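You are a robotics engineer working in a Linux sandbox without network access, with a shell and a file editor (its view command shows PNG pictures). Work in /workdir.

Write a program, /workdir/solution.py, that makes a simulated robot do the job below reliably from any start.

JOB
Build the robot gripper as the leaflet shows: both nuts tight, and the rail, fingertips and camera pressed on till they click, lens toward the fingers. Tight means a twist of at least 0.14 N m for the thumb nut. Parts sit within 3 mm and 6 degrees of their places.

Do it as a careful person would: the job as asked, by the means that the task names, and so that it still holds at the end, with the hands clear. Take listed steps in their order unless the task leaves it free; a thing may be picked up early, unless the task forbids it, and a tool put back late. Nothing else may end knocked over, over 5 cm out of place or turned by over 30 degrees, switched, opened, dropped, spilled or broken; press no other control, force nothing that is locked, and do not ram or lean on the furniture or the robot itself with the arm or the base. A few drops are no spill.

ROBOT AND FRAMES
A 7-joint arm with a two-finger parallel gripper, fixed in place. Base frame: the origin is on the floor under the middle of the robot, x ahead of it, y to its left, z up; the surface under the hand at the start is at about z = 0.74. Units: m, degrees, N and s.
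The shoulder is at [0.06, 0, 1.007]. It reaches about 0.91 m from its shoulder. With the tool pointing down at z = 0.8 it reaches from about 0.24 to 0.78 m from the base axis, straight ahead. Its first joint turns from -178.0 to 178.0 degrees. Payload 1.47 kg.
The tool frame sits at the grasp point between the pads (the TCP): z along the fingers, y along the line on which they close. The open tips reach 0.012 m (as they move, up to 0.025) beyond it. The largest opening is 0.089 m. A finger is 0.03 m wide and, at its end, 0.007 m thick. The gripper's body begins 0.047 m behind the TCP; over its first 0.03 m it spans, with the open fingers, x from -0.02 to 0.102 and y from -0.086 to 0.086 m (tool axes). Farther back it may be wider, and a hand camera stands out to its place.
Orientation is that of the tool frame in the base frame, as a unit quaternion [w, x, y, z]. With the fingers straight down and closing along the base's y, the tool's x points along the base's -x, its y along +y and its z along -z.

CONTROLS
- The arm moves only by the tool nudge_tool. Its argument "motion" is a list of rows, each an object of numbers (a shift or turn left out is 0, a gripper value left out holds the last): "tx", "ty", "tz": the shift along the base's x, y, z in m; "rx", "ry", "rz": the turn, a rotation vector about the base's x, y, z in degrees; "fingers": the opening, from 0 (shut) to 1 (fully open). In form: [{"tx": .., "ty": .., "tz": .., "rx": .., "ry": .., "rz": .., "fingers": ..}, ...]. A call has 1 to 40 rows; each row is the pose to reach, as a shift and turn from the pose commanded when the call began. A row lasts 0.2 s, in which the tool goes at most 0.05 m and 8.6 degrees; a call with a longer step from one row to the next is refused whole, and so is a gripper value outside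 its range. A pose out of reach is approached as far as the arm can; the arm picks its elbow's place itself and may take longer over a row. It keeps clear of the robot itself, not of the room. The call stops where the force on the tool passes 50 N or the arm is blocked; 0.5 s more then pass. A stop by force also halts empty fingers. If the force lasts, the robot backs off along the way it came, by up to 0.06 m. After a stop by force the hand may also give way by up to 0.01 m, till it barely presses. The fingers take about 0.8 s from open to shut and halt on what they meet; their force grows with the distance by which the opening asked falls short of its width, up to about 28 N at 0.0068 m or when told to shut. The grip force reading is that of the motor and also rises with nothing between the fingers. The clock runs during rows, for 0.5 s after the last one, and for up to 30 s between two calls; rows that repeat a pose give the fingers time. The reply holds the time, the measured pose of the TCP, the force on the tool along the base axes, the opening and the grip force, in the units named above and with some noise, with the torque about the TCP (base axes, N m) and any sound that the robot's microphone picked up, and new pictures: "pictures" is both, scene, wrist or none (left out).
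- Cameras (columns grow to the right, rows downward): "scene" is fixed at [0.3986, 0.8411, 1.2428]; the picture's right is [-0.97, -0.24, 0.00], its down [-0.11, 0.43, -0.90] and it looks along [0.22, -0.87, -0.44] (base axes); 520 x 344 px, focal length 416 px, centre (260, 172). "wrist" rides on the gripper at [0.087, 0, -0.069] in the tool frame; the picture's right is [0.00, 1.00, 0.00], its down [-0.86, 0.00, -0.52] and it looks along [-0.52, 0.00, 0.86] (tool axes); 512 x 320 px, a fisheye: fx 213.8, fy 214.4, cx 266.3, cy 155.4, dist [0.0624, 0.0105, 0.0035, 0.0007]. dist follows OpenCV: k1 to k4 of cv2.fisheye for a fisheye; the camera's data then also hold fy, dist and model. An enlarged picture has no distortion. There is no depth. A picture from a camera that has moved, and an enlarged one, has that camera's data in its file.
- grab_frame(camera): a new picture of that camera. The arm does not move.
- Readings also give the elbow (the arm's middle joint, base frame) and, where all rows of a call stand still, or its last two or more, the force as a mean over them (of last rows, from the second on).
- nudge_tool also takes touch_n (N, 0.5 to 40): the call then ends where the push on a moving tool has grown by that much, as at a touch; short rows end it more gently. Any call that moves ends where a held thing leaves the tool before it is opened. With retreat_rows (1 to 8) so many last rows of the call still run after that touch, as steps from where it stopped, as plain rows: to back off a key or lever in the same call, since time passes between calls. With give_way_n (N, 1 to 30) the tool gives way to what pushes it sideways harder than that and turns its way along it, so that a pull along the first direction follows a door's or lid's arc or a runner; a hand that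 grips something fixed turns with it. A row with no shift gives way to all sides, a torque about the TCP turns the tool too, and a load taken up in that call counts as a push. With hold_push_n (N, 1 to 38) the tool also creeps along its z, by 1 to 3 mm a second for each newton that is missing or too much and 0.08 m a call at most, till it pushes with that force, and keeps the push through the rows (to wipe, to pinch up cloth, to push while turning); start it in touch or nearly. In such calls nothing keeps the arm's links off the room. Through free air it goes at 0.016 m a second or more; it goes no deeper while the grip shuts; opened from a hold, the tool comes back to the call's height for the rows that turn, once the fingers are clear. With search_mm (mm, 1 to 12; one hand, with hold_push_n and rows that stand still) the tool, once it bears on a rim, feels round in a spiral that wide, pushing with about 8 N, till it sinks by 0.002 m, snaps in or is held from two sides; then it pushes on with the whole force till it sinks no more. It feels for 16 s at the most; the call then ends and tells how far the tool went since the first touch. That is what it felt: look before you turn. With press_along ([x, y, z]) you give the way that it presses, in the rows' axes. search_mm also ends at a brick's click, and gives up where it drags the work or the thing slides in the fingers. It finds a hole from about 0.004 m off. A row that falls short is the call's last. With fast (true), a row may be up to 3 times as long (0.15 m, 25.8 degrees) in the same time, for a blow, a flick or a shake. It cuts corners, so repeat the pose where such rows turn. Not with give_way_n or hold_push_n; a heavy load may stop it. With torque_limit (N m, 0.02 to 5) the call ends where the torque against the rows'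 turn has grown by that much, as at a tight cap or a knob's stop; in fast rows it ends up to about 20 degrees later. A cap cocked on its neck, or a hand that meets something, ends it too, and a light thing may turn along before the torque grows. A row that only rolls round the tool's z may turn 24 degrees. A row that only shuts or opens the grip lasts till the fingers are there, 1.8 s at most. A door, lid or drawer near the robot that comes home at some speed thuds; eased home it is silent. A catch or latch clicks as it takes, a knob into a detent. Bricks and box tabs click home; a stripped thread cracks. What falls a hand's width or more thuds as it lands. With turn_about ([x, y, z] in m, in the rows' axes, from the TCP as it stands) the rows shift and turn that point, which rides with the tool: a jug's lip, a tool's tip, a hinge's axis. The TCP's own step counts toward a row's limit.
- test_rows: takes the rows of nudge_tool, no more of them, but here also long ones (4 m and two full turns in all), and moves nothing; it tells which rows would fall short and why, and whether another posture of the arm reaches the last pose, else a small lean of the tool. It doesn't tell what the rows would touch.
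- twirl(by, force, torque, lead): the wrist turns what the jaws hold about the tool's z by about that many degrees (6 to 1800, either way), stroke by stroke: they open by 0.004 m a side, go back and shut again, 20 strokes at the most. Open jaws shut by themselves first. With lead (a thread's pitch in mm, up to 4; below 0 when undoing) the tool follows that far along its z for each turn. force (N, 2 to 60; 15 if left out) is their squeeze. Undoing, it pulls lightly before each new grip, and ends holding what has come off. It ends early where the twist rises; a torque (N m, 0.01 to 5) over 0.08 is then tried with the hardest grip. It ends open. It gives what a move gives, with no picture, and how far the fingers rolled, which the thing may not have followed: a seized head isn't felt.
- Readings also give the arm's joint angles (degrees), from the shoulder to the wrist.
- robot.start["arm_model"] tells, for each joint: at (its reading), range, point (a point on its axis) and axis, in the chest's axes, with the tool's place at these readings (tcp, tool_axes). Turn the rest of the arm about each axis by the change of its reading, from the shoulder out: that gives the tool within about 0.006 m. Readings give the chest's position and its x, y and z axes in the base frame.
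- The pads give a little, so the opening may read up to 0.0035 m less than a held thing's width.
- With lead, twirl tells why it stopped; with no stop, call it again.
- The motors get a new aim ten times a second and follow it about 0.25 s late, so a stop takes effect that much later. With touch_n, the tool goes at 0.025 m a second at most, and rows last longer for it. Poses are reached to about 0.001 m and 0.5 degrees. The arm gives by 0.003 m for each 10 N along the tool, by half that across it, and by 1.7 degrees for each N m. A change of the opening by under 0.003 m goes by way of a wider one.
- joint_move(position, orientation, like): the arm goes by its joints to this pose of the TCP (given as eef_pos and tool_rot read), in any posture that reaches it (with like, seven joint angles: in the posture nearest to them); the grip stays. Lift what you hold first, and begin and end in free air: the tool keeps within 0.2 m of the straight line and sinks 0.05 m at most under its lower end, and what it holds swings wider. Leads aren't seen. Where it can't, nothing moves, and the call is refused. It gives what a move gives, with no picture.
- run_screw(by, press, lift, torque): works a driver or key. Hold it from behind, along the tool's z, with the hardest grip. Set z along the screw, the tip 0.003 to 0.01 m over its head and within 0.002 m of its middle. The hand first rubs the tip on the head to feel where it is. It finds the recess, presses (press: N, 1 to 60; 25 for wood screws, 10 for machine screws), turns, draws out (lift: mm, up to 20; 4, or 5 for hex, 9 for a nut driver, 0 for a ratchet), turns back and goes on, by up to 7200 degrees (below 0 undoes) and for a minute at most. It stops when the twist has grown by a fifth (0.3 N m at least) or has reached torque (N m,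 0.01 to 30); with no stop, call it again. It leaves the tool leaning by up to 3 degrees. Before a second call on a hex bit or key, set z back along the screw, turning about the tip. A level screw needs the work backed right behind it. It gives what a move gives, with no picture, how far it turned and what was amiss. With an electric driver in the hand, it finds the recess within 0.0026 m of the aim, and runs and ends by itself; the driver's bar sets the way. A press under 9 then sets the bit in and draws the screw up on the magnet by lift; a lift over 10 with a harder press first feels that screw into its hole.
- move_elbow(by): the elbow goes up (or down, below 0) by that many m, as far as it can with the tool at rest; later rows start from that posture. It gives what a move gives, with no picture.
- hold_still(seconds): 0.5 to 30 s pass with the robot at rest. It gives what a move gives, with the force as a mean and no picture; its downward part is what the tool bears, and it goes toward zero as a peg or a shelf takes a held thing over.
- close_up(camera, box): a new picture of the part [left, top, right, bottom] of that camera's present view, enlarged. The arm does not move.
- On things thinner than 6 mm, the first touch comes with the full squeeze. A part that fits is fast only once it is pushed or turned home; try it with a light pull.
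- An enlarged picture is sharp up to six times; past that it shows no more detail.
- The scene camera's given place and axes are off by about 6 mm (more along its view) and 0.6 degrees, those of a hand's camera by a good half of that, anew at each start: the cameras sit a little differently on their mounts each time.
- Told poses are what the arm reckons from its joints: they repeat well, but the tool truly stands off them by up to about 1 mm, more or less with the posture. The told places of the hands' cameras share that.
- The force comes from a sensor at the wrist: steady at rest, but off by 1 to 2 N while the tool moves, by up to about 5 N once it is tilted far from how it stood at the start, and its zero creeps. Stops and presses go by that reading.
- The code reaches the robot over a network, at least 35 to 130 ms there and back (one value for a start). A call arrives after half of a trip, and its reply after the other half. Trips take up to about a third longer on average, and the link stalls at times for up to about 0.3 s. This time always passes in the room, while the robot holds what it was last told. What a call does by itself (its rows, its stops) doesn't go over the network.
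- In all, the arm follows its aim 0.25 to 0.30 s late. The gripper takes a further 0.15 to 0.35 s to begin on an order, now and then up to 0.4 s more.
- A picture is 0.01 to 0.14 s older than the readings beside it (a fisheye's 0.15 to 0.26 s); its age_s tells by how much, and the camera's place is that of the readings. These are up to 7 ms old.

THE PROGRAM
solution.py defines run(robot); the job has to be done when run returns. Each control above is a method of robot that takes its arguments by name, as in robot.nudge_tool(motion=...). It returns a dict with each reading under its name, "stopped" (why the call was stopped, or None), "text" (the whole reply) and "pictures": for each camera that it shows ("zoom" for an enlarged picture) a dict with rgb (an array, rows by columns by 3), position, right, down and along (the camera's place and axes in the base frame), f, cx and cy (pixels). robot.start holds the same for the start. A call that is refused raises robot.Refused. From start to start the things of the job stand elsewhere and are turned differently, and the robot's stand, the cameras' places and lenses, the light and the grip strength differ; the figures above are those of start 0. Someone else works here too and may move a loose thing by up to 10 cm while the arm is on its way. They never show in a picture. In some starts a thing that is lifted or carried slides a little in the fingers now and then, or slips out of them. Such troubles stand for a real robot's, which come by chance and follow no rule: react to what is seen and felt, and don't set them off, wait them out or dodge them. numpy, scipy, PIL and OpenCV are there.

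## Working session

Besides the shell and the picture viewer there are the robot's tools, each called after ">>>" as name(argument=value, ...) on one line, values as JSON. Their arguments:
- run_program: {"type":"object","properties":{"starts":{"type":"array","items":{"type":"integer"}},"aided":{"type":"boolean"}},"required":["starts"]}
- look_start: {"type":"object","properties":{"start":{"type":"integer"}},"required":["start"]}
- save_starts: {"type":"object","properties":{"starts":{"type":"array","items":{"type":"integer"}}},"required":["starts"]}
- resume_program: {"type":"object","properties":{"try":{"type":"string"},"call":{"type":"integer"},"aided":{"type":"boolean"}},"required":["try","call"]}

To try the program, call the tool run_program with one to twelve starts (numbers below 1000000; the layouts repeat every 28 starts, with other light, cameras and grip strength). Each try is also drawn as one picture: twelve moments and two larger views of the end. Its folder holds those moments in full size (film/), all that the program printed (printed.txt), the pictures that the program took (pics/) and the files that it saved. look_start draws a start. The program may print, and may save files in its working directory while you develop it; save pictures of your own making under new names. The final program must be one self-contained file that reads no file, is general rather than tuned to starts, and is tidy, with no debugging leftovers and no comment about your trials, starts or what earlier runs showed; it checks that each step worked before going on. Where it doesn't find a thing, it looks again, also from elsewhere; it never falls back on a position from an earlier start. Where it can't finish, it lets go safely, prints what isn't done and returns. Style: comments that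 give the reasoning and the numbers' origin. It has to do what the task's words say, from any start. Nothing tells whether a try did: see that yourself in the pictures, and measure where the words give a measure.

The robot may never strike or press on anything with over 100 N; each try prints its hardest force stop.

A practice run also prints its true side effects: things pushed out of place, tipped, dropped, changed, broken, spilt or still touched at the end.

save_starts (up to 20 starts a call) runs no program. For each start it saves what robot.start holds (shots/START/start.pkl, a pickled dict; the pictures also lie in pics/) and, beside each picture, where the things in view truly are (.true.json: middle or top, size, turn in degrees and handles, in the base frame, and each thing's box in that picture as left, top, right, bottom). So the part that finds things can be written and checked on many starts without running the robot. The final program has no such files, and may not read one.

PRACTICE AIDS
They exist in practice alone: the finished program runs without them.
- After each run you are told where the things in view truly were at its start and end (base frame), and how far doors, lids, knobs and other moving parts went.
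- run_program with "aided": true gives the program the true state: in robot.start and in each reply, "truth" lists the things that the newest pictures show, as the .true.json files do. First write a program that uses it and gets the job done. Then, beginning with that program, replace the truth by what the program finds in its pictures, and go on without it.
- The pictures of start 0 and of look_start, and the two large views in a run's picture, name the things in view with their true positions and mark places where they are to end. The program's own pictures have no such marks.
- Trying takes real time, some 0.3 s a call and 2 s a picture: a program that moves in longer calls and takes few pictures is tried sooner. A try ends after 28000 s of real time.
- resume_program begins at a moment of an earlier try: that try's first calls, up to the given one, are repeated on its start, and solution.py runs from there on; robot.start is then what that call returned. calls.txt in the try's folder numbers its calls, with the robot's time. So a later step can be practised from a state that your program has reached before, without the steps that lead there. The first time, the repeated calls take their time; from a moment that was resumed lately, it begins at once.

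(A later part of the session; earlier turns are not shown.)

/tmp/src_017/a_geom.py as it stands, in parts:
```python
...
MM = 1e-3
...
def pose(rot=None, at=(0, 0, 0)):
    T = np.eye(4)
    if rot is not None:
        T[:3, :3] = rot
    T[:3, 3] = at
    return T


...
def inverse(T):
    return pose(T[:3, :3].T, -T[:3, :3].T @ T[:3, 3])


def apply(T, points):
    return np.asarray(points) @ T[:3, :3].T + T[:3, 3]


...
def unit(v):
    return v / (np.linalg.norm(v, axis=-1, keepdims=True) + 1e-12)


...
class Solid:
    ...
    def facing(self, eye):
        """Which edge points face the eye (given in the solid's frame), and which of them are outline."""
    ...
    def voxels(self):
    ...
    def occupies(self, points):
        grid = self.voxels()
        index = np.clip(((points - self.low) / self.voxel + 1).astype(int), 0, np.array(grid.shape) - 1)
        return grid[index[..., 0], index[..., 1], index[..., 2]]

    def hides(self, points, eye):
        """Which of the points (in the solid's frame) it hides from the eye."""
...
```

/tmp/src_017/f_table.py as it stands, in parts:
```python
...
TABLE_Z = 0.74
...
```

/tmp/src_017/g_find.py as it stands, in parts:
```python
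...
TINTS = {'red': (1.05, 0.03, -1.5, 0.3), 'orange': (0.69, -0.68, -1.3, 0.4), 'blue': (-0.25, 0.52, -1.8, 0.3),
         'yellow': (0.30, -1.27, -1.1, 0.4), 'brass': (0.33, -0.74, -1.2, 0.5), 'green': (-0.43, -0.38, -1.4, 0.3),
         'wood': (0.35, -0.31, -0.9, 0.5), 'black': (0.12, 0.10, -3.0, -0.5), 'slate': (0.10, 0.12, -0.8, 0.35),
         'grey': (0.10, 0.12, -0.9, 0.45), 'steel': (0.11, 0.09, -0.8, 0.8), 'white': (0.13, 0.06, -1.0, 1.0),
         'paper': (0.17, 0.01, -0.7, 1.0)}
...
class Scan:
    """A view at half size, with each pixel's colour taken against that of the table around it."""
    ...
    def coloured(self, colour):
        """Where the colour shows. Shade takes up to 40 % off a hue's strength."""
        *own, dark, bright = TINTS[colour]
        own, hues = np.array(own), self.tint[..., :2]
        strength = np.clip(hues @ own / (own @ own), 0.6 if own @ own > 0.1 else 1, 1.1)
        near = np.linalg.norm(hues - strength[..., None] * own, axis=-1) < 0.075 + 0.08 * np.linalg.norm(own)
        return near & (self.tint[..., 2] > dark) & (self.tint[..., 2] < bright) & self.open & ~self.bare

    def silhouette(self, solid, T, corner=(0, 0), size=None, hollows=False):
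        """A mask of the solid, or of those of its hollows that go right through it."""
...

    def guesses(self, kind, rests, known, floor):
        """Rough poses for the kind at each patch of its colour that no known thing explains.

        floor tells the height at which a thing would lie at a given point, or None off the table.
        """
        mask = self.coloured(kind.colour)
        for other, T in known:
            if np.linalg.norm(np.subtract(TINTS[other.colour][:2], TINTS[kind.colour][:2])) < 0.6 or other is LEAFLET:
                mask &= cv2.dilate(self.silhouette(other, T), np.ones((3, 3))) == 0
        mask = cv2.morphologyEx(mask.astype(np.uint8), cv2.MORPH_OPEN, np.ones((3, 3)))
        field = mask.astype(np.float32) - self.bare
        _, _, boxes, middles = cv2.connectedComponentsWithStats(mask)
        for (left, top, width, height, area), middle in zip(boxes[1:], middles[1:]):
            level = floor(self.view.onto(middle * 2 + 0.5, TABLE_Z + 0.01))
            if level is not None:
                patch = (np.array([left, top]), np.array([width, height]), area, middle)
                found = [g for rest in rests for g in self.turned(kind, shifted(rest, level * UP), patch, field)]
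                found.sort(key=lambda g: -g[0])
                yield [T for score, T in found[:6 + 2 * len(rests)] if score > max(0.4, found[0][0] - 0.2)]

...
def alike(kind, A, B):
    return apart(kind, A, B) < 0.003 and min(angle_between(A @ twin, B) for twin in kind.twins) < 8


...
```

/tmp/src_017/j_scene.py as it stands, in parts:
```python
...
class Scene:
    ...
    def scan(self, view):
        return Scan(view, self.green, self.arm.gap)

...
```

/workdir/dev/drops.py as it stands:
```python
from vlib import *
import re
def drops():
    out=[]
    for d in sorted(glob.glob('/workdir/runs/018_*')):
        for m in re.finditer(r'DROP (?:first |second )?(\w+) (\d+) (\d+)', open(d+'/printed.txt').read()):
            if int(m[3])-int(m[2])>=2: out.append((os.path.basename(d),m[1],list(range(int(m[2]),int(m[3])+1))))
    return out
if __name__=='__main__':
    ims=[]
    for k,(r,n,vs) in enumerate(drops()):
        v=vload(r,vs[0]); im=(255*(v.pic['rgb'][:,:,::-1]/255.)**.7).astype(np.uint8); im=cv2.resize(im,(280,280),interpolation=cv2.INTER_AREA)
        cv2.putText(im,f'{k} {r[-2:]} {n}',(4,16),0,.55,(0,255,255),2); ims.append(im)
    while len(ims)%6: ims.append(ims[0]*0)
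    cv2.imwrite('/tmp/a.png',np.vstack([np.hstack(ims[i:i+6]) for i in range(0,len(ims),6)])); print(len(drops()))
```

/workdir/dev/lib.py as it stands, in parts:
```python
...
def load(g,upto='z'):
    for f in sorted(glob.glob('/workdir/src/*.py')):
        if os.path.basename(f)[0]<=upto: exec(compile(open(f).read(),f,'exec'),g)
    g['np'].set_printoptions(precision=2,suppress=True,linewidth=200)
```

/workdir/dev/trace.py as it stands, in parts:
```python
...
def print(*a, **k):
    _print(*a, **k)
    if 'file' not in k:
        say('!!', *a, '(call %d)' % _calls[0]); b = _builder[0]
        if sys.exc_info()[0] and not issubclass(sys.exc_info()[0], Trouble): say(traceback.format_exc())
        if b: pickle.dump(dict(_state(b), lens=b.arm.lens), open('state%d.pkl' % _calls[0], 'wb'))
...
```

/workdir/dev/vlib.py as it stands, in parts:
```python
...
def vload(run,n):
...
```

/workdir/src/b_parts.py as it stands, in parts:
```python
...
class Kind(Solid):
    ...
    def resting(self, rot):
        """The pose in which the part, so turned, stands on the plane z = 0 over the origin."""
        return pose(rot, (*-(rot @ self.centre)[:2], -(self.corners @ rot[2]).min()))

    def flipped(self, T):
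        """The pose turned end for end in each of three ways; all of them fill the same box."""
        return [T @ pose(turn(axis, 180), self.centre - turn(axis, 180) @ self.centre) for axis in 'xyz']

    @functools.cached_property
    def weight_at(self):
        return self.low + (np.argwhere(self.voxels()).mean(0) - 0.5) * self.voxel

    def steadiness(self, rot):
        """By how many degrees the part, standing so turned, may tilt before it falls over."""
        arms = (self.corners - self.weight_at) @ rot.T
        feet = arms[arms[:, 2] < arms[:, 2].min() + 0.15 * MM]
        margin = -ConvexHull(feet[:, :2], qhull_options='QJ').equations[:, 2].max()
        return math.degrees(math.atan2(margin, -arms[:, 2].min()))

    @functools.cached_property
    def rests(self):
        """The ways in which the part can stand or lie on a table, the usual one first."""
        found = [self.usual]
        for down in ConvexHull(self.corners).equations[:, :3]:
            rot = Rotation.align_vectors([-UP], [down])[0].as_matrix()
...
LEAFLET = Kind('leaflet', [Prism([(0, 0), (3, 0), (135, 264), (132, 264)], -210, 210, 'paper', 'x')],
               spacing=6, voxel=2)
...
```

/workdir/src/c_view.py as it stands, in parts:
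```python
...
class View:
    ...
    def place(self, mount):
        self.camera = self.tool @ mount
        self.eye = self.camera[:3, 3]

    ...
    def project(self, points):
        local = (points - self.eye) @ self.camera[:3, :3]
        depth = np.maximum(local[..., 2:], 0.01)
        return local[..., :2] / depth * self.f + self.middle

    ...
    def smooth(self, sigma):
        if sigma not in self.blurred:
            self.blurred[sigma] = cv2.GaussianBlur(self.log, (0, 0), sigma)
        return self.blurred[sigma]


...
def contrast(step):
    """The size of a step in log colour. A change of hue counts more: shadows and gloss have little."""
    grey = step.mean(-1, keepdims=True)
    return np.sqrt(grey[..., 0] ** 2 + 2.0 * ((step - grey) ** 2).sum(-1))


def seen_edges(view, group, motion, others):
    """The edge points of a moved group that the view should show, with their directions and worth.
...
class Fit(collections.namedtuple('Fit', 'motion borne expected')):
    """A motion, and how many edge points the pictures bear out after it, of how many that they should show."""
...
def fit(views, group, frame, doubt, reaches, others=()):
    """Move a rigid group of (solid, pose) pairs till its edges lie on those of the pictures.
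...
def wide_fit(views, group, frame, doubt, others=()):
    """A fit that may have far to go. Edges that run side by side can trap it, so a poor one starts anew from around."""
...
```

View /tmp/a.png

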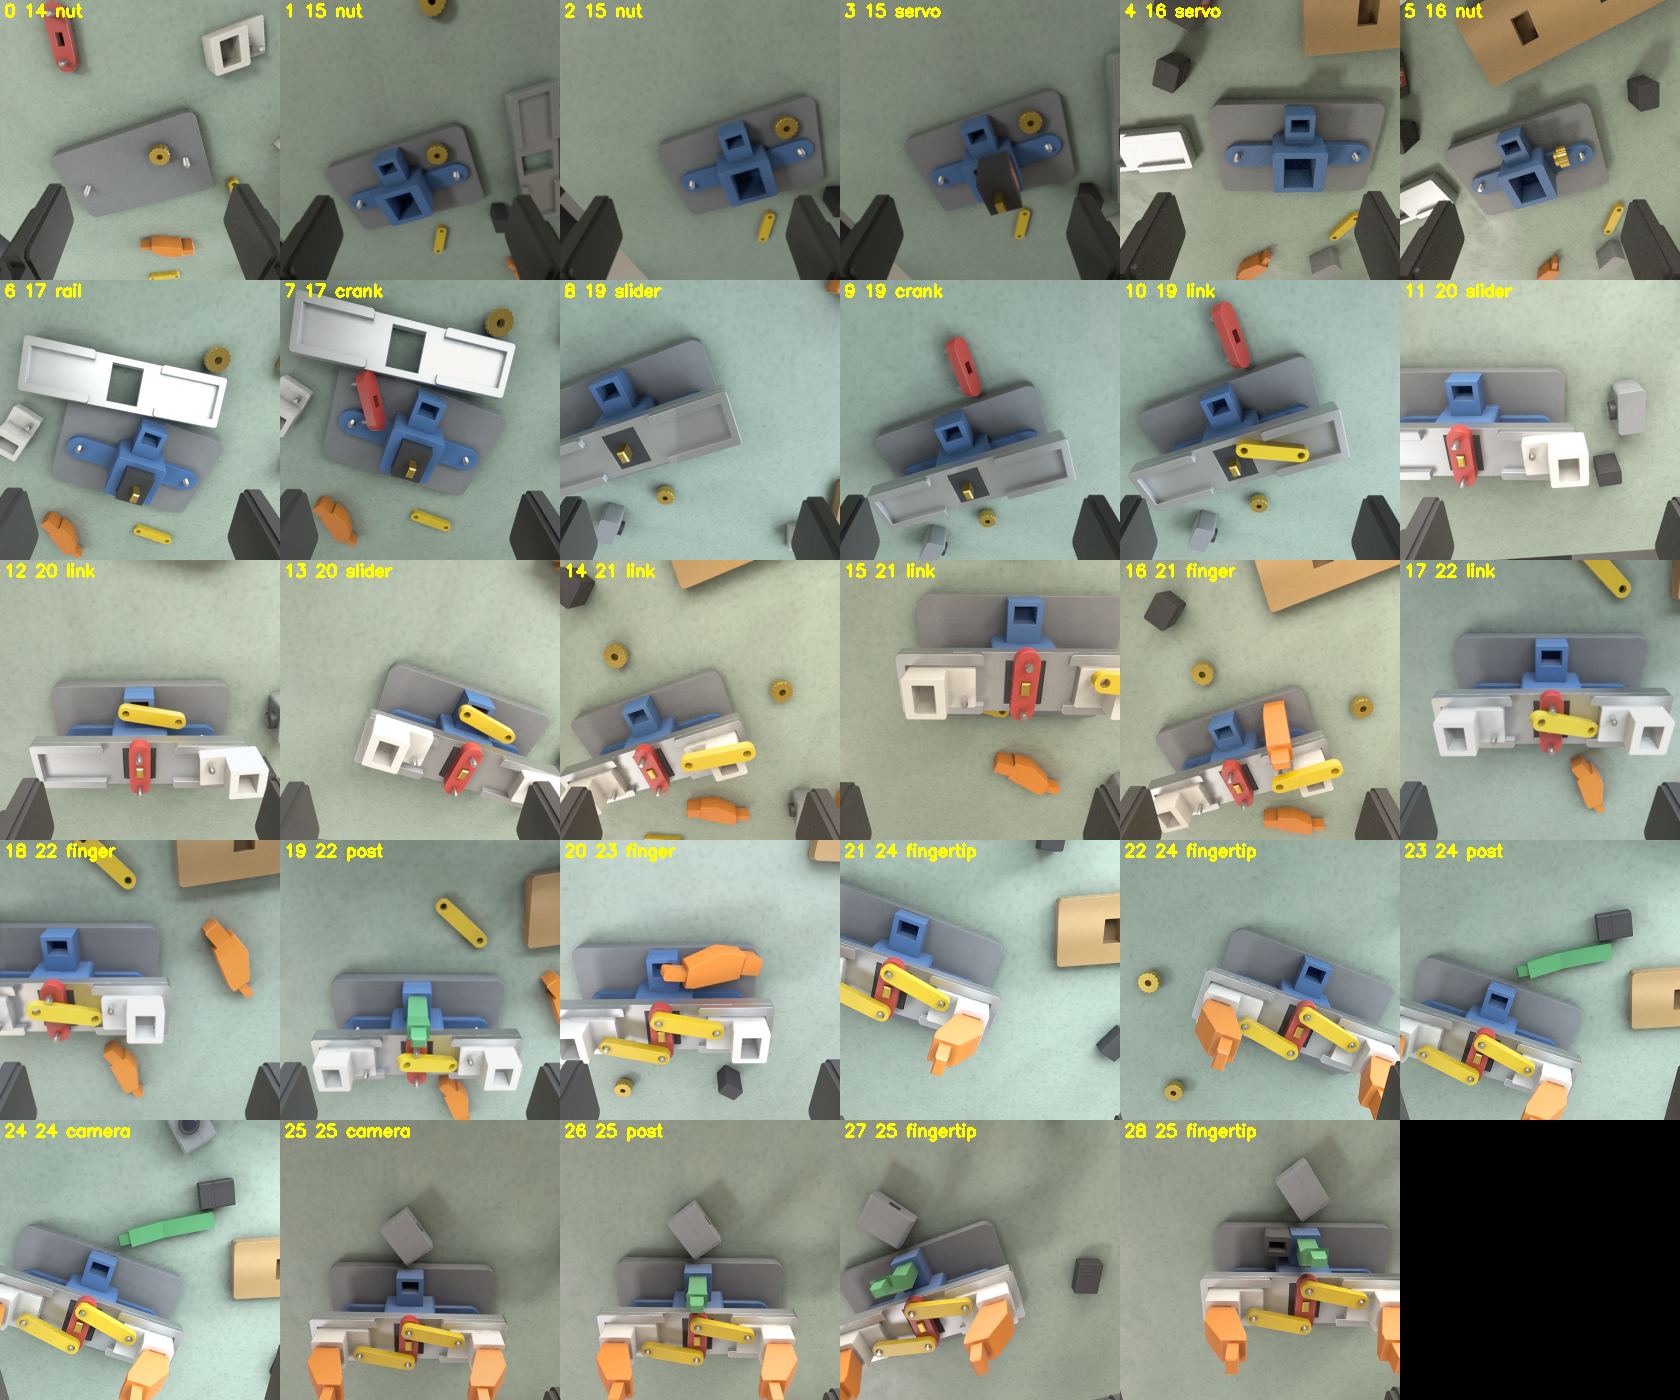

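```bash
cd /workdir && cat > src/g_tumbled.py <<'EOF'


# ---------------------------------------------------------------------------
# Finding a part that fell on the work, and may lie in any pose
# ---------------------------------------------------------------------------

SLANTS = 8


@functools.cache
def aspects(kind):
    """A kind as it looks from all round: the directions, and for each 32 edge points, their tangents and their worth."""
    rng = np.random.default_rng(0)
    ways, rows, worths = unit(rng.normal(size=(500, 3))), [], []
    for eye in kind.centre + 0.25 * ways:
        front, outline = kind.facing(eye)
        worth = (front & ~kind.hides(kind.points, eye)) * np.where(outline, 1.0, 0.4)
        worth *= np.linalg.norm(np.cross(unit(eye - kind.points), kind.tangents), axis=1)
        rows.append(np.searchsorted(np.cumsum(worth), (np.arange(32) + 0.5) / 32 * worth.sum()))
        worths.append(worth.sum())
    return ways, kind.points[rows] - kind.centre, kind.tangents[rows], worths / np.mean(worths)


class Clues:
    """What a scan shows of a kind, beyond what the known things explain."""

    def __init__(self, scan, kind, known):
        self.view, self.kind = scan.view, kind
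        view, image = scan.view, scan.view.smooth(1.0)
        across, down = (cv2.Sobel(image, -1, *way, scale=1 / 8) for way in ((1, 0), (0, 1)))
        angles = np.arange(SLANTS) * math.pi / SLANTS
        slopes = np.array([contrast(math.cos(a) * down - math.sin(a) * across) for a in angles])
        slope, slant = 1e4 * slopes.max(0), slopes.argmax(0)
        edges = cv2.Canny(*(np.int16(slope * way[slant]) for way in (-np.sin(angles), np.cos(angles))), 80, 160, L2gradient=True)
        points, tangents, _ = seen_edges(view, known, np.eye(4), [])
        pixels, slants = self.on_picture(points, tangents)
        self.distances = []
        for k in range(SLANTS):
            explained = np.zeros_like(edges)
            explained[tuple(pixels[np.isin((slants - k) % SLANTS, (0, 1, SLANTS - 1))].T[::-1])] = 1
            fresh = (edges > 0) & np.isin((slant - k) % SLANTS, (0, 1, SLANTS - 1)) & (cv2.dilate(explained, np.ones((7, 7))) == 0)
            self.distances.append(cv2.distanceTransform(np.uint8(~fresh), cv2.DIST_L2, 3))
        self.distances = np.array(self.distances)
        # The kind's colour speaks for it, unless a known thing has that colour there; any other speaks against it.
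        self.colour = np.where(scan.coloured(kind.colour), scan.unexplained(kind, known), -1) * scan.open
        self.open = scan.open.copy()
        self.open[[0, -1]] = self.open[:, [0, -1]] = False

    def on_picture(self, points, tangents):
        pixels = self.view.project(points)
        x, y = np.moveaxis(self.view.project(points + MM * tangents) - pixels, -1, 0)
        slants = np.rint(np.arctan2(y, x) * SLANTS / math.pi).astype(int) % SLANTS
        return np.clip(pixels + 0.5, 0, self.view.size - 1).astype(int), slants

    def score(self, rots, middles, reach):
        """How well the picture speaks for each of many poses, where edges count up to reach (px) away."""
        ways, points, tangents, worths = aspects(self.kind)
        nearest = (((self.view.eye - middles)[:, None] @ rots)[:, 0] @ ways.T).argmax(1)
        turned = rots.transpose(0, 2, 1)
        pixels, slants = self.on_picture(points[nearest] @ turned + middles[:, None], tangents[nearest] @ turned)
        x, y = np.moveaxis(pixels, -1, 0)
        edges = ((0.65 - np.minimum(1, self.distances[slants, y, x] / reach)) * self.open[y // 2, x // 2]).mean(1)
        x, y = np.moveaxis(np.clip(self.view.project(self.kind.inner @ turned + middles[:, None]), 0, self.view.size - 1).astype(int) // 2, -1, 0)
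        return edges * worths[nearest] + 0.4 * (self.colour[y, x] * self.open[y, x]).mean(1)


def likely_poses(clues, kind, low, high):
    """The poses between two corners that the clues speak for most, bred from a crowd of random ones."""
    rng = np.random.default_rng(0)

    def scores_of(rots, middles, reach):
        return sum(clue.score(rots, middles, reach) for clue in clues)

    rots, middles = Rotation.random(20000, rng).as_matrix(), rng.uniform(low, high, (20000, 3))
    for count, reach, rounds in ((3000, 16, 6), (2000, 12, 8), (1000, 8, 10), (400, 6, 16), (150, 4, 20)):
        scores = scores_of(rots, middles, reach)
        best = np.argsort(-scores)[:count]
        rots, middles, scores = rots[best], middles[best], scores[best]
        for _ in range(rounds):
            size = reach * rng.choice((0.1, 0.25, 0.6), (count, 1)) * MM
            new_rots = Rotation.from_rotvec(rng.normal(size=(count, 3)) * size * 2 / kind.radius).as_matrix() @ rots
            new_middles = middles + rng.normal(size=(count, 3)) * size
            new_scores = scores_of(new_rots, new_middles, reach)
            better = new_scores > scores
            rots[better], middles[better], scores[better] = new_rots[better], new_middles[better], new_scores[better]
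    poses = []
    for k in np.argsort(-scores):
        T = pose(rots[k], middles[k] - rots[k] @ kind.centre)
        if len(poses) < 10 and not any(alike(kind, T, other) for other in poses):
            poses.append(T)
    return poses
EOF
python - <<'EOF'
import re
p='/workdir/src/g_find.py'; s=open(p).read()
s=s.replace('''        mask = self.coloured(kind.colour)
        for other, T in known:
            if np.linalg.norm(np.subtract(TINTS[other.colour][:2], TINTS[kind.colour][:2])) < 0.6 or other is LEAFLET:
                mask &= cv2.dilate(self.silhouette(other, T), np.ones((3, 3))) == 0
        mask = cv2.morphologyEx(mask.astype(np.uint8), cv2.MORPH_OPEN, np.ones((3, 3)))
''','''        mask = cv2.morphologyEx(np.uint8(self.unexplained(kind, known)), cv2.MORPH_OPEN, np.ones((3, 3)))
''')
s=s.replace('''    def guesses(self, kind, rests, known, floor):''','''    def unexplained(self, kind, known):
        """Where the kind's colour shows, and no known thing of a like colour is."""
        mask = self.coloured(kind.colour)
        for other, T in known:
            if np.linalg.norm(np.subtract(TINTS[other.colour][:2], TINTS[kind.colour][:2])) < 0.6 or other is LEAFLET:
                mask &= cv2.dilate(self.silhouette(other, T), np.ones((3, 3))) == 0
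        return mask

    def guesses(self, kind, rests, known, floor):''')
open(p,'w').write(s)
p='/workdir/src/b_parts.py'; s=open(p).read()
s=s.replace('''    @functools.cached_property
    def weight_at(self):
        return self.low + (np.argwhere(self.voxels()).mean(0) - 0.5) * self.voxel
''','''    @functools.cached_property
    def weight_at(self):
        return self.low + (np.argwhere(self.voxels()).mean(0) - 0.5) * self.voxel

    @functools.cached_property
    def inner(self):
        """Some points within the part, reckoned from its centre."""
        return self.low + (np.random.default_rng(0).choice(np.argwhere(self.voxels()), 24) - 0.5) * self.voxel - self.centre
''')
open(p,'w').write(s)
EOF
cat >> src/g_tumbled.py <<'EOF'


def fallen_pose(scans, kind, known, low, high):
    """The best pose for a part between two corners, and the share of its edges that the scans bear out."""
    views, clues, found = [scan.view for scan in scans], [Clues(scan, kind, known) for scan in scans], []
    for T in likely_poses(clues, kind, low, high):
        frame = pose(at=apply(T, kind.centre))
        T = fit(views, [(kind, T)], frame, (4, 4, 4, 10, 10, 10), (3, 3, 2, 2, 1.2, 1), known).motion @ T
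        fits = [fit([scan.view], [(kind, T)], frame, (1, 1, 0.3, 0.3, 0.3, 0.3), (2, 1.2, 1), [scan.hand, *known]) for scan in scans]
        whole = Fit(T, *np.sum([result[1:] for result in fits], 0))
        clash = np.mean([other.occupies(apply(inverse(U) @ T, kind.inner + kind.centre)) for other, U in known], 1).sum()
        score = np.mean([clue.score(T[None, :3, :3], apply(T, kind.centre)[None], 4) for clue in clues])
        found.append((whole.evidence, whole.share, clash, score, T))
    return sorted(found, key=lambda f: -f[0])
EOF
cat > dev/t_tumble.py <<'EOF'
from drops import *
D=drops(); sel=[int(a) for a in sys.argv[1:]] or range(len(D)); ims=[]
for k in sel:
    r,name,vs=D[k]; kind=KINDS[name]; views=[vload(r,n) for n in vs]; t0=time.time()
    st=pickle.load(open(f'/workdir/runs/{r}/v{vs[0]:03d}.pkl','rb'))['state']; hint=apply(st['lost'][-1]['pose'],kind.centre)
    known=[(t.kind,t.pose) for t in views[0].things]; scans=[Scan(v,v.green,v.gap) for v in views]
    found=fallen_pose(scans,kind,known,np.r_[hint[:2]-.12,TABLE_Z],np.r_[hint[:2]+.12,hint[2]+0.01])
    e,s,c,sc,T=found[0]
    print(k,r[-2:],name,'%.0fs'%(time.time()-t0),' | '.join('e%.0f s%.2f c%.2f sc%.2f'%f[:4] for f in found[:3]),(apply(T,kind.centre)*1e3).round(),T[2,:3].round(2),flush=True)
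    for v in views[:2]:
        im=(255*(v.pic['rgb'][:,:,::-1]/255.)**.7).astype(np.uint8).copy(); im=cv2.resize(im,None,fx=2,fy=2)
        for u in v.project(seen_edges(v,[(kind,T)],np.eye(4),known)[0]): cv2.circle(im,tuple(((u*2+.5)*16).astype(int)),20,(255,0,255),-1,cv2.LINE_AA,4)
        c=v.project(apply(T,kind.centre))*2; h=max(70,1.3*2*v.f*kind.radius/np.linalg.norm(apply(T,kind.centre)-v.eye))
        im=cv2.resize(cv2.getRectSubPix(im,(int(2*h),int(2*h)),tuple(map(float,c))),(160,160),interpolation=cv2.INTER_AREA)
        cv2.putText(im,f'{k} {s:.2f}',(2,12),0,.45,(0,255,255),1); cv2.imwrite(f'/tmp/tum_{k:02d}_{len(ims)%2}.png',im); ims.append(im)
EOF
cat > dev/tum_sheet.py <<'EOF'
import cv2,glob,numpy as np
ims=[cv2.imread(f) for f in sorted(glob.glob('/tmp/tum_*.png'))]
while len(ims)%10: ims.append(ims[0]*0)
cv2.imwrite('/tmp/a.png',np.vstack([np.hstack(ims[i:i+10]) for i in range(0,len(ims),10)]))
EOF
cd dev; (python t_tumble.py $(seq 0 2 28) > /tmp/o1 2>&1 & python t_tumble.py $(seq 1 2 28) > /tmp/o2 2>&1; wait); sort -n /tmp/o1 /tmp/o2; python tum_sheet.py
```

```text
0 14 nut 4s e154 s0.95 c0.00 sc0.92 | e145 s0.92 c0.00 sc0.91 | e144 s0.94 c0.00 sc0.89 [551.  56. 762.] [-0.03  0.    1.  ]
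1 15 nut 4s e112 s0.84 c0.00 sc0.84 | e110 s0.83 c0.00 sc0.85 | e108 s0.83 c0.00 sc0.83 [536.  26. 761.] [-0.01  0.05  1.  ]
2 15 nut 3s e113 s0.84 c0.00 sc0.85 | e112 s0.84 c0.00 sc0.86 | e94 s0.79 c0.00 sc0.78 [536.  26. 762.] [-0.09 -0.04  0.99]
3 15 servo 3s e4 s0.55 c0.00 sc0.05 | e4 s0.59 c0.00 sc0.03 | e2 s0.59 c0.00 sc0.05 [343.  82. 820.] [-0.58  0.57 -0.59]
4 16 servo 3s e31 s0.56 c0.00 sc0.28 | e26 s0.55 c0.00 sc0.21 | e20 s0.54 c0.00 sc0.23 [760. -82. 762.] [-0.07  0.97  0.24]
5 16 nut 3s e116 s0.87 c0.00 sc0.61 | e113 s0.86 c0.04 sc0.56 | e111 s0.86 c0.00 sc0.54 [ 629. -201.  771.] [ 0.23  0.97 -0.03]
6 17 rail 4s e-120 s0.40 c0.00 sc0.33 | e-125 s0.40 c0.00 sc0.33 | e-165 s0.36 c0.00 sc0.39 [660. 103. 766.] [ 0.01 -0.89 -0.46]
7 17 crank 4s e220 s0.86 c0.00 sc0.77 | e206 s0.84 c0.00 sc0.80 | e86 s0.64 c0.00 sc0.62 [612. 121. 766.] [ 0.91 -0.13 -0.39]
8 19 slider 4s e6 s0.73 c0.00 sc0.02 | e4 s0.59 c0.00 sc0.05 | e0 s0.51 c0.00 sc0.01 [675.  -1. 831.] [ 0.57 -0.8  -0.18]
9 19 crank 3s e237 s0.89 c0.00 sc0.78 | e237 s0.89 c0.00 sc0.82 | e235 s0.89 c0.00 sc0.82 [495. 215. 748.] [ 0.84  0.01 -0.55]
10 19 link 3s e214 s0.89 c0.00 sc0.66 | e9 s0.52 c0.12 sc0.26 | e1 s0.50 c0.00 sc0.38 [523. 136. 806.] [0.01 0.05 1.  ]
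11 20 slider 4s e-6 s0.40 c0.00 sc-0.02 | e-11 s0.18 c0.00 sc-0.00 | e-21 s0.31 c0.00 sc0.01 [578.  49. 855.] [-0.14 -0.98 -0.16]
12 20 link 3s e97 s0.71 c0.17 sc0.46 | e40 s0.58 c0.00 sc0.42 | e5 s0.51 c0.00 sc0.37 [563. -16. 782.] [-0.05  0.13 -0.99]
13 20 slider 3s e-22 s0.48 c0.00 sc0.18 | e-29 s0.27 c0.00 sc0.02 | e-72 s0.39 c0.12 sc0.04 [545.  61. 822.] [0.   0.11 0.99]
14 21 link 3s e7 s0.51 c0.00 sc0.39 | e2 s0.50 c0.17 sc0.30 | e-10 s0.48 c0.12 sc0.31 [ 588. -164.  835.] [-0.08 -0.97  0.22]
15 21 link 3s e36 s0.58 c0.00 sc0.27 | e25 s0.58 c0.54 sc0.21 | e-7 s0.48 c0.00 sc0.28 [535. -68. 762.] [-0.06  0.01 -1.  ]
16 21 finger 3s e-85 s0.38 c0.00 sc0.24 | e-107 s0.35 c0.00 sc0.22 | e-113 s0.33 c0.00 sc0.24 [ 618. -146.  792.] [ 0.29 -0.08 -0.95]
17 22 link 3s e178 s0.85 c0.00 sc0.80 | e167 s0.82 c0.00 sc0.77 | e139 s0.77 c0.00 sc0.80 [580.  -4. 815.] [0.35 0.16 0.92]
18 22 finger 3s e90 s0.61 c0.00 sc0.65 | e-143 s0.33 c0.00 sc0.39 | e-145 s0.33 c0.00 sc0.43 [ 597. -148.  750.] [-0.1   0.99 -0.05]
19 22 post 3s e10 s0.65 c0.00 sc0.04 | e10 s0.68 c0.00 sc0.03 | e8 s0.60 c0.00 sc0.03 [748. -76. 816.] [ 0.5   0.77 -0.4 ]
20 23 finger 3s e44 s0.56 c0.00 sc0.32 | e-140 s0.32 c0.00 sc0.17 | e-148 s0.30 c0.00 sc0.17 [621.  15. 779.] [ 0.08 -0.94  0.34]
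21 24 fingertip 3s e2 s0.54 c0.00 sc0.03 | e2 s0.54 c0.00 sc0.02 | e0 s0.51 c0.00 sc0.02 [658. 180. 945.] [ 0.51  0.65 -0.56]
22 24 fingertip 3s e32 s0.79 c0.00 sc0.18 | e12 s0.64 c0.00 sc0.16 | e10 s0.59 c0.00 sc0.15 [709. 234. 759.] [ 0.85 -0.19 -0.5 ]
23 24 post 3s e77 s0.60 c0.00 sc0.72 | e76 s0.60 c0.00 sc0.59 | e44 s0.56 c0.00 sc0.64 [672. 259. 754.] [-0.01  0.91 -0.42]
24 24 camera 3s e28 s0.58 c0.00 sc0.36 | e-1 s0.50 c0.00 sc0.33 | e-19 s0.46 c0.00 sc0.35 [762. 270. 759.] [-0.99 -0.09 -0.08]
25 25 camera 4s e227 s0.92 c0.00 sc0.83 | e148 s0.71 c0.00 sc0.80 | e101 s0.70 c0.00 sc0.72 [511. -23. 758.] [-0.01  1.    0.01]
26 25 post 3s e-34 s0.44 c0.17 sc0.03 | e-56 s0.38 c0.12 sc0.07 | e-60 s0.38 c0.04 sc0.18 [471. -25. 817.] [0.08 0.5  0.86]
27 25 fingertip 3s e72 s0.68 c0.00 sc0.64 | e67 s0.65 c0.00 sc0.64 | e28 s0.56 c0.00 sc0.61 [ 392. -188.  751.] [0.93 0.03 0.37]
28 25 fingertip 3s e1 s0.52 c0.00 sc0.02 | e-1 s0.47 c0.00 sc0.01 | e-3 s0.44 c0.00 sc0.01 [342. -79. 855.] [ 0.14 -0.67  0.73]
```

View /tmp/a.png

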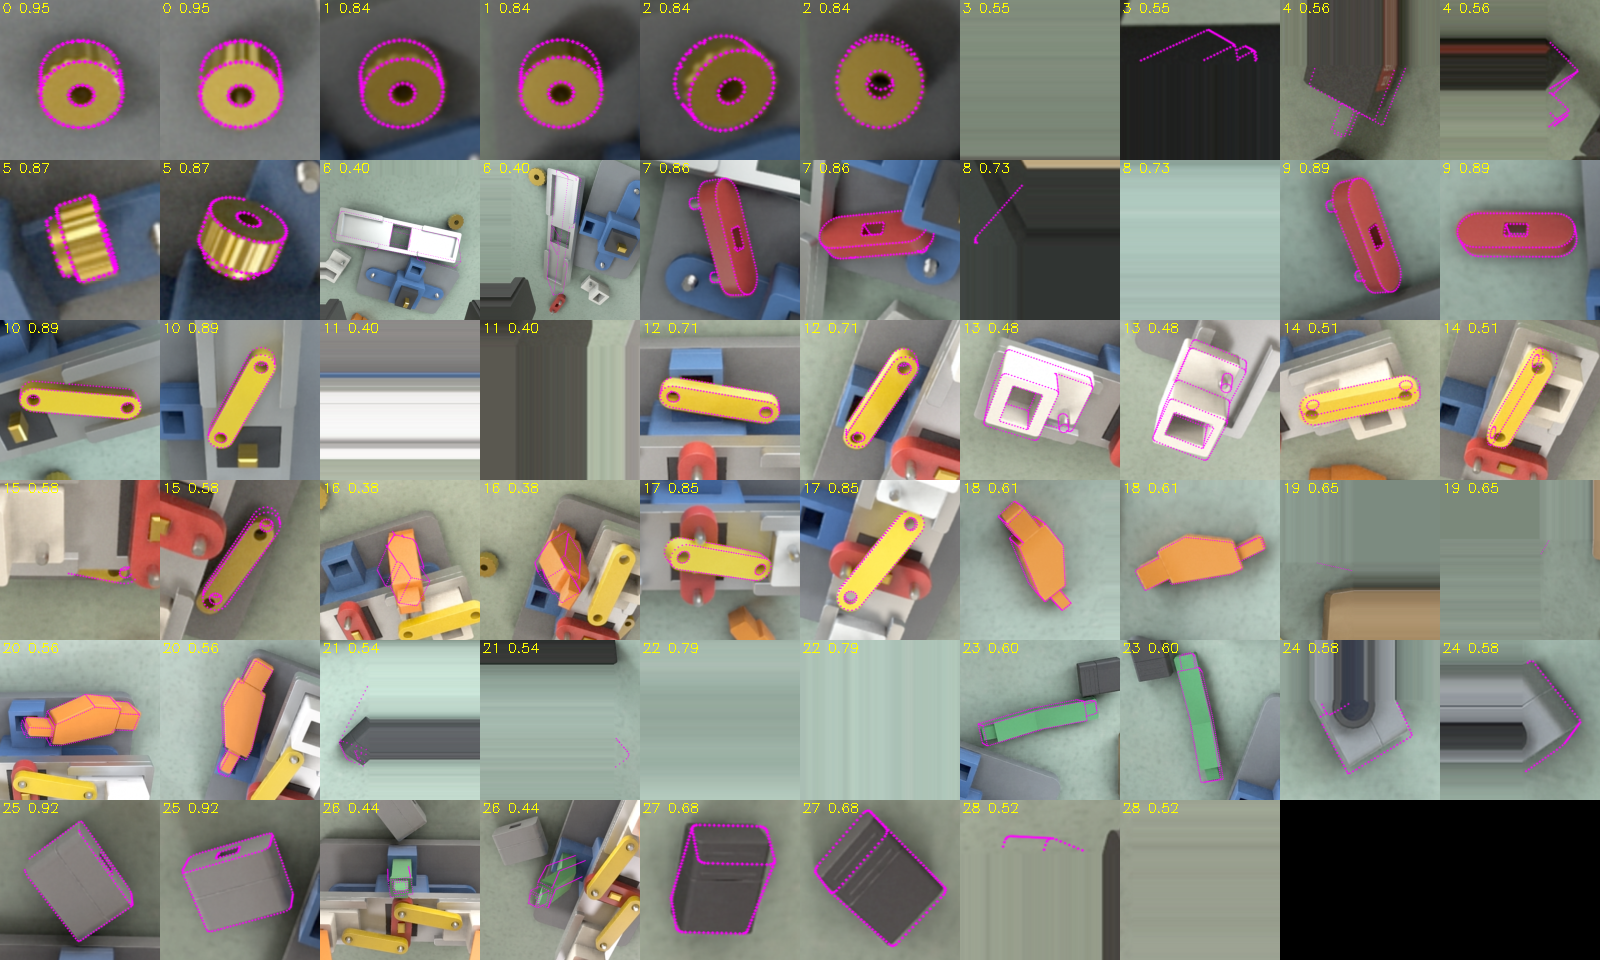

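```bash
cd /workdir && python - <<'EOF'
p='/workdir/src/g_tumbled.py'; s=open(p).read()
a=s.index('    def score('); 
s=s[:a]+'''    def score(self, rots, middles, reach):
        """How well the picture speaks for each of many poses, where edges count up to reach (px) away."""
        ways, points, tangents, worths = aspects(self.kind)
        nearest = (((self.view.eye - middles)[:, None] @ rots)[:, 0] @ ways.T).argmax(1)
        turned = rots.transpose(0, 2, 1)
        (x, y), slants = self.on_picture(points[nearest] @ turned + middles[:, None], tangents[nearest] @ turned)
        edges = np.maximum(0, 1 - self.distances[slants, y, x] / reach).mean(1)
        x, y = self.pixels(self.kind.inner @ turned + middles[:, None]) // 2
        return edges * np.sqrt(worths[nearest]) + 0.6 * self.colour[y, x].mean(1)


def likely_poses(clues, kind, low, high):
    """The poses between two corners that the clues speak for most, bred from a crowd of random ones."""
    rng = np.random.default_rng(0)
    quarter_turns = Rotation.create_group('O').as_matrix()
    # A turn about one of the part's own axes moves its edges by so much for each radian.
    levers = np.sqrt(kind.radius ** 2 - ((kind.high - kind.low) / 2) ** 2)

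    def scores_of(rots, middles, reach):
        return sum(clue.score(rots, middles, reach) for clue in clues)

    middles = rng.uniform(low, high, (20000, 3))
    for reach in (20, 16):
        rots = Rotation.random(len(middles), rng).as_matrix()
        best = np.argsort(-scores_of(rots, middles, reach))
        if reach == 20:
            middles = np.repeat(middles[best[:1000]], 20, 0) + rng.normal(size=middles.shape) * 5 * MM
    rots, middles = rots[best], middles[best]
    for count, reach, rounds in ((3000, 14, 8), (1500, 10, 12), (600, 7, 20), (300, 5, 30), (150, 3, 30)):
        rots, middles = rots[:count], middles[:count]
        scores = scores_of(rots, middles, reach)
        for _ in range(rounds):
            size = reach * rng.choice((0.05, 0.15, 0.4), (count, 1)) * MM
            new_rots = rots @ Rotation.from_rotvec(rng.normal(size=(count, 3)) * 1.5 * size / levers).as_matrix()
            # Turned by right angles, a part often fills much the same space.
            new_rots[::1] = new_rots @ np.where(rng.random((count, 1, 1)) < 0.25, rng.choice(quarter_turns, count), np.eye(3))
            new_middles = middles + rng.normal(size=(count, 3)) * size
            new_scores = scores_of(new_rots, new_middles, reach)
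            better = new_scores > scores
            rots[better], middles[better], scores[better] = new_rots[better], new_middles[better], new_scores[better]
        best = np.argsort(-scores)
        rots, middles = rots[best], middles[best]
    poses = []
    for rot, middle in zip(rots, middles):
        T = pose(rot, middle - rot @ kind.centre)
        if len(poses) < 10 and not any(alike(kind, T, other) for other in poses):
            poses.append(T)
    return poses


'''+s[s.index('def fallen_pose'):]
s=s[:s.index('        pixels, slants = self.on_picture(points, tangents)')]+'''        pixels, slants = self.on_picture(points, tangents)
        self.distances = []
        for k in range(SLANTS):
            near = np.isin((np.arange(SLANTS) - k + 1) % SLANTS, (0, 1, 2))
            explained = np.zeros_like(edges)
            explained[tuple(pixels[::-1, near[slants]])] = 1
            fresh = (edges > 0) & near[slant] & (cv2.dilate(explained, np.ones((7, 7))) == 0) & np.kron(scan.open, np.ones((2, 2), bool))
            self.distances.append(cv2.distanceTransform(np.uint8(~fresh), cv2.DIST_L2, 3))
        self.distances = np.array(self.distances)
        # The kind's colour speaks for it, but less where a known thing has that colour too.
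        self.colour = 0.6 * scan.coloured(kind.colour) + 0.4 * scan.unexplained(kind, known)
        # What lies beyond the picture is looked up on its border.
        self.colour[[0, -1]] = self.colour[:, [0, -1]] = 0
        self.distances[:, [0, -1]] = self.distances[..., [0, -1]] = math.inf

    def pixels(self, points):
        return np.moveaxis(np.clip(self.view.project(points) + 0.5, 0, self.view.size - 1).astype(int), -1, 0)

    def on_picture(self, points, tangents):
        x, y = np.moveaxis(self.view.project(points + MM * tangents) - self.view.project(points), -1, 0)
        return self.pixels(points), np.rint(np.arctan2(y, x) * SLANTS / math.pi).astype(int) % SLANTS

'''+s[s.index('    def score('):]
open(p,'w').write(s)
p='/workdir/dev/t_tumble.py'; s=open(p).read()
s=s.replace("known=[(t.kind,t.pose) for t in views[0].things]; scans","""known=[(t.kind,t.pose) for t in views[0].things]
    sh=[]
    for v in views:
        work=[(t.kind,t.pose) for t in v.things if t.built]; fr=work[0][1]
        res=wide_fit([v],work,fr,(2,2,1,.2,.2,.7),[v.hand]); sh.append((res.share,np.linalg.norm(apply(res.motion,fr[:3,3])-fr[:3,3])*1e3))
        if os.environ.get('R') and res.share>.5: v.place(inverse(v.tool)@inverse(res.motion)@v.camera)
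    if os.environ.get('V'): print(np.round(sh,2).tolist())
    scans""")
open(p,'w').write(s)
EOF
cd dev; cat > tum.sh <<'EOF'
(python t_tumble.py $(seq 0 2 28) > /tmp/o1 2>&1 & python t_tumble.py $(seq 1 2 28) > /tmp/o2 2>&1; wait); sort -n /tmp/o1 /tmp/o2 | awk -F'|' '{print $1 "|" $2, substr($3,index($3,"["))}'; python tum_sheet.py
EOF
V=1 python t_tumble.py 18 23 16 | cut -c1-130; R=1 bash tum.sh
```

```text
[[0.77, 1.06], [0.76, 0.51], [0.86, 1.39], [0.79, 1.55]]
18 22 finger 5s e319 s0.89 c0.00 sc1.35 | e267 s0.83 c0.00 sc1.32 | e134 s0.66 c0.00 sc1.24 [ 596. -149.  748.] [ 0.02  1.   -0.  
[[0.84, 1.04], [0.79, 0.75], [0.85, 0.77], [0.8, 1.01]]
23 24 post 5s e298 s0.88 c0.00 sc1.48 | e295 s0.87 c0.00 sc1.49 | e78 s0.60 c0.00 sc1.26 [672. 259. 754.] [0.   1.   0.01]
[[0.81, 0.75], [0.76, 0.92], [0.81, 0.79], [0.86, 1.01]]
16 21 finger 5s e170 s0.71 c0.00 sc1.00 | e-33 s0.46 c0.00 sc0.86 | e-74 s0.40 c0.00 sc0.87 [ 615. -149.  802.] [-0.06  0.01  1.  
0 14 nut 4s e152 s0.94 c0.00 sc1.48 | e149 s0.94 c0.00 sc1.46  [551.  56. 763.] [-0.   -0.01  1.  ]
1 15 nut 5s e108 s0.82 c0.00 sc1.40 | e107 s0.82 c0.00 sc1.44  [536.  26. 763.] [-0.08 -0.02  1.  ]
2 15 nut 4s e111 s0.83 c0.00 sc1.41 | e111 s0.83 c0.00 sc1.40  [536.  27. 763.] [ 0.04 -0.05  1.  ]
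3 15 servo 5s e306 s0.89 c0.00 sc0.96 | e265 s0.92 c0.00 sc0.84  [495.   3. 819.] [-0.  0.  1.]
4 16 servo 4s e-67 s0.40 c0.17 sc0.72 | e-72 s0.38 c0.25 sc0.77  [716. -56. 745.] [-0.02 -0.75  0.66]
5 16 nut 4s e121 s0.86 c0.00 sc1.20 | e72 s0.72 c0.00 sc1.19  [ 629. -201.  773.] [ 0.01  1.   -0.03]
6 17 rail 5s e631 s0.88 c0.00 sc1.43 | e35 s0.53 c0.04 sc1.00  [662. 102. 757.] [-0.   -0.41  0.91]
7 17 crank 5s e238 s0.89 c0.00 sc1.35 | e216 s0.85 c0.00 sc1.33  [612. 120. 767.] [ 0.9  -0.16 -0.4 ]
8 19 slider 5s e6 s0.53 c0.12 sc0.58 | e-38 s0.35 c0.38 sc0.58  [531. 173. 742.] [-0.12 -0.81  0.58]
9 19 crank 4s e241 s0.89 c0.00 sc1.38 | e237 s0.89 c0.00 sc1.40  [496. 215. 747.] [ 0.85 -0.   -0.53]
10 19 link 5s e213 s0.89 c0.00 sc1.29 | e212 s0.89 c0.00 sc1.20  [524. 136. 806.] [0.01 0.01 1.  ]
11 20 slider 5s e408 s0.90 c0.00 sc1.14 | e26 s0.53 c0.00 sc0.83  [526. -75. 822.] [ 0.   -0.01  1.  ]
12 20 link 5s e196 s0.89 c0.00 sc1.14 | e193 s0.89 c0.00 sc1.20  [564. -16. 784.] [-0.   -0.06 -1.  ]
13 20 slider 5s e368 s0.86 c0.00 sc1.20 | e113 s0.61 c0.00 sc1.02  [547.  60. 822.] [-0.  0.  1.]
14 21 link 5s e234 s0.93 c0.00 sc1.17 | e128 s0.74 c0.00 sc1.10  [ 589. -163.  834.] [-0.   -0.04 -1.  ]
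15 21 link 4s e167 s0.87 c0.00 sc1.12 | e122 s0.77 c0.00 sc1.15  [536. -62. 760.] [ 0.    0.02 -1.  ]
16 21 finger 5s e78 s0.60 c0.00 sc0.94 | e35 s0.55 c0.00 sc0.88  [ 614. -148.  798.] [-0.08  0.04  1.  ]
17 22 link 5s e176 s0.84 c0.00 sc1.39 | e176 s0.84 c0.00 sc1.35  [580.  -4. 816.] [0.35 0.11 0.93]
18 22 finger 5s e305 s0.87 c0.00 sc1.37 | e297 s0.86 c0.00 sc1.37  [ 597. -149.  750.] [0.02 1.   0.  ]
19 22 post 5s e260 s0.92 c0.00 sc0.99 | e25 s0.55 c0.00 sc0.82  [627.   5. 809.] [0. 0. 1.]
20 23 finger 5s e255 s0.86 c0.00 sc1.12 | e253 s0.86 c0.00 sc1.11  [620.  14. 778.] [ 0.02 -0.95  0.32]
21 24 fingertip 5s e-75 s0.33 c0.00 sc0.50 | e-100 s0.24 c0.00 sc0.44  [577. 107. 798.] [-0.06  0.86 -0.52]
22 24 fingertip 5s e-123 s0.28 c0.00 sc0.44 | e-137 s0.26 c0.00 sc0.43  [503. 317. 759.] [-0.27  0.74 -0.61]
23 24 post 5s e297 s0.88 c0.00 sc1.53 | e236 s0.79 c0.00 sc1.39  [671. 259. 753.] [0. 1. 0.]
24 24 camera 5s e-14 s0.47 c0.00 sc0.90 | e-15 s0.48 c0.00 sc0.95  [721. 228. 758.] [-0.98 -0.04 -0.21]
25 25 camera 6s e230 s0.93 c0.00 sc1.41 | e201 s0.87 c0.00 sc1.42  [510. -22. 756.] [-0.02  1.    0.01]
26 25 post 5s e35 s0.55 c0.00 sc0.71 | e-13 s0.47 c0.12 sc0.74  [475. -26. 816.] [-0.   -0.04  1.  ]
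27 25 fingertip 5s e186 s0.93 c0.00 sc1.34 | e184 s0.93 c0.00 sc1.37  [ 392. -188.  748.] [ 1.   -0.02 -0.02]
28 25 fingertip 5s e11 s0.52 c0.00 sc0.69 | e3 s0.51 c0.00 sc0.73  [467.   3. 774.] [ 0.09  0.22 -0.97]
```

```bash
cd /workdir && python - <<'EOF'
p='/workdir/src/g_tumbled.py'; s=open(p).read()
s=s[:s.index('def fallen_pose')]+'''def fallen_pose(scans, kind, known, low, high):
    """The best pose for a part between two corners, and the share of its edges that the scans bear out."""
    views, clues = [scan.view for scan in scans], [Clues(scan, kind, known) for scan in scans]

    def refined(T, method, *reaches):
        T = method(views, [(kind, T)], T @ pose(at=kind.centre), (4, 4, 4, 9, 9, 9), *reaches, known).motion @ T
        # The pictures disagree by a millimetre, so each is judged after a small fit of its own.
        fits = [fit([scan.view], [(kind, T)], T, (1, 1, 1, 0.1, 0.1, 0.1), (2, 1.2, 1), [scan.hand, *known]) for scan in scans]
        clash = np.mean([other.occupies(apply(inverse(U) @ T, kind.inner + kind.centre)) for other, U in known], 1).sum()
        return Fit(T, sum(result.borne for result in fits) * (1 - clash), sum(result.expected for result in fits))

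    found = [refined(T, fit, (3, 3, 2, 2, 1.2, 1)) for T in likely_poses(clues, kind, low, high)]
    found.sort(key=lambda result: -result.evidence)
    found += [refined(result.motion, wide_fit) for result in found[:3] if found[0].share < 0.8]
    return [(f.evidence, f.share, 0, np.mean([clue.score(f.motion[None, :3, :3], apply(f.motion, kind.centre)[None], 4) for clue in clues]), f.motion) for f in sorted(found, key=lambda result: -result.evidence)]
'''
open(p,'w').write(s)
EOF
cd dev; bash tum.sh | cut -c1-110
```

```text
0 14 nut 4s e157 s0.96 c0.00 sc1.48 | e152 s0.95 c0.00 sc1.47  [551.  56. 762.] [0.   0.01 1.  ]
1 15 nut 5s e115 s0.85 c0.00 sc1.41 | e113 s0.85 c0.00 sc1.41  [536.  26. 761.] [0.06 0.01 1.  ]
2 15 nut 4s e113 s0.84 c0.00 sc1.40 | e113 s0.84 c0.00 sc1.40  [536.  26. 762.] [ 0.08 -0.05  1.  ]
3 15 servo 5s e307 s0.89 c0.00 sc0.93 | e-56 s0.42 c0.00 sc0.69  [494.   3. 818.] [-0.  0.  1.]
4 16 servo 5s e-66 s0.37 c0.00 sc0.76 | e-84 s0.34 c0.00 sc0.76  [718. -54. 740.] [-0.07 -0.46  0.88]
5 16 nut 4s e113 s0.86 c0.00 sc1.18 | e111 s0.86 c0.00 sc1.22  [ 629. -201.  771.] [-0.39  0.92 -0.03]
6 17 rail 5s e626 s0.87 c0.00 sc1.41 | e73 s0.56 c0.00 sc1.05  [662. 103. 756.] [-0.   -0.41  0.91]
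7 17 crank 5s e223 s0.86 c0.00 sc1.36 | e146 s0.72 c0.00 sc1.23  [612. 120. 766.] [-0.9   0.16 -0.4 ]
8 19 slider 7s e-3 s0.48 c0.00 sc0.55 | e-7 s0.45 c0.00 sc0.47  [531. 174. 739.] [ 0.08 -0.8   0.6 ]
9 19 crank 4s e235 s0.88 c0.00 sc1.36 | e235 s0.89 c0.00 sc1.36  [495. 215. 747.] [ 0.83 -0.02 -0.55]
10 19 link 5s e209 s0.88 c0.00 sc1.24 | e208 s0.88 c0.00 sc1.26  [523. 136. 806.] [-0.01 -0.04  1.  ]
11 20 slider 5s e406 s0.90 c0.00 sc1.11 | e403 s0.90 c0.00 sc1.11  [526. -75. 822.] [ 0.   -0.01  1.  ]
12 20 link 5s e189 s0.88 c0.00 sc1.17 | e156 s0.82 c0.00 sc1.08  [563. -16. 783.] [ 0.01 -0.04  1.  ]
13 20 slider 5s e370 s0.86 c0.00 sc1.17 | e69 s0.57 c0.00 sc0.98  [547.  60. 822.] [0. 0. 1.]
14 21 link 5s e234 s0.93 c0.00 sc1.17 | e63 s0.63 c0.00 sc0.94  [ 589. -163.  836.] [-0.    0.01  1.  ]
15 21 link 5s e159 s0.86 c0.00 sc1.10 | e132 s0.79 c0.00 sc1.06  [536. -63. 762.] [-0.   -0.02 -1.  ]
16 21 finger 7s e284 s0.85 c0.00 sc1.08 | e139 s0.67 c0.00 sc1.00  [ 615. -149.  800.] [-0.05 -0.    1.  ]
17 22 link 5s e175 s0.84 c0.00 sc1.33 | e174 s0.84 c0.00 sc1.29  [580.  -4. 815.] [-0.35 -0.14  0.93]
18 22 finger 5s e320 s0.89 c0.00 sc1.35 | e193 s0.74 c0.00 sc1.31  [ 596. -149.  748.] [ 0.02  1.   -0.  ]
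19 22 post 7s e-12 s0.48 c0.00 sc0.77 | e-19 s0.46 c0.00 sc0.79  [627.   6. 811.] [ 0.02 -0.41 -0.91]
20 23 finger 5s e265 s0.87 c0.00 sc1.12 | e256 s0.86 c0.00 sc1.11  [621.  13. 777.] [ 0.01 -0.95  0.32]
21 24 fingertip 6s e-106 s0.24 c0.00 sc0.41 | e-124 s0.24 c0.00 sc0.45  [584. 107. 795.] [ 0.99  0.11 -0.12]
22 24 fingertip 6s e-76 s0.30 c0.00 sc0.39 | e-83 s0.33 c0.00 sc0.42  [657. 273. 808.] [0.17 0.2  0.96]
23 24 post 5s e300 s0.88 c0.00 sc1.49 | e295 s0.88 c0.00 sc1.49  [672. 259. 754.] [0.   1.   0.01]
24 24 camera 6s e6 s0.51 c0.00 sc0.91 | e-8 s0.48 c0.00 sc0.92  [718. 226. 740.] [-0.99  0.15 -0.03]
25 25 camera 6s e229 s0.92 c0.00 sc1.38 | e198 s0.86 c0.00 sc1.41  [511. -23. 758.] [-0.02  1.    0.02]
26 25 post 7s e116 s0.68 c0.00 sc0.77 | e-29 s0.46 c0.00 sc0.67  [475. -26. 815.] [-0.   -0.03  1.  ]
27 25 fingertip 5s e188 s0.98 c0.00 sc1.35 | e187 s0.98 c0.00 sc1.33  [ 393. -188.  752.] [-1.   -0.02  0.01]
28 25 fingertip 6s e63 s0.63 c0.00 sc0.68 | e21 s0.54 c0.00 sc0.74  [469.   5. 784.] [ 0.01  0.01 -1.  ]
```

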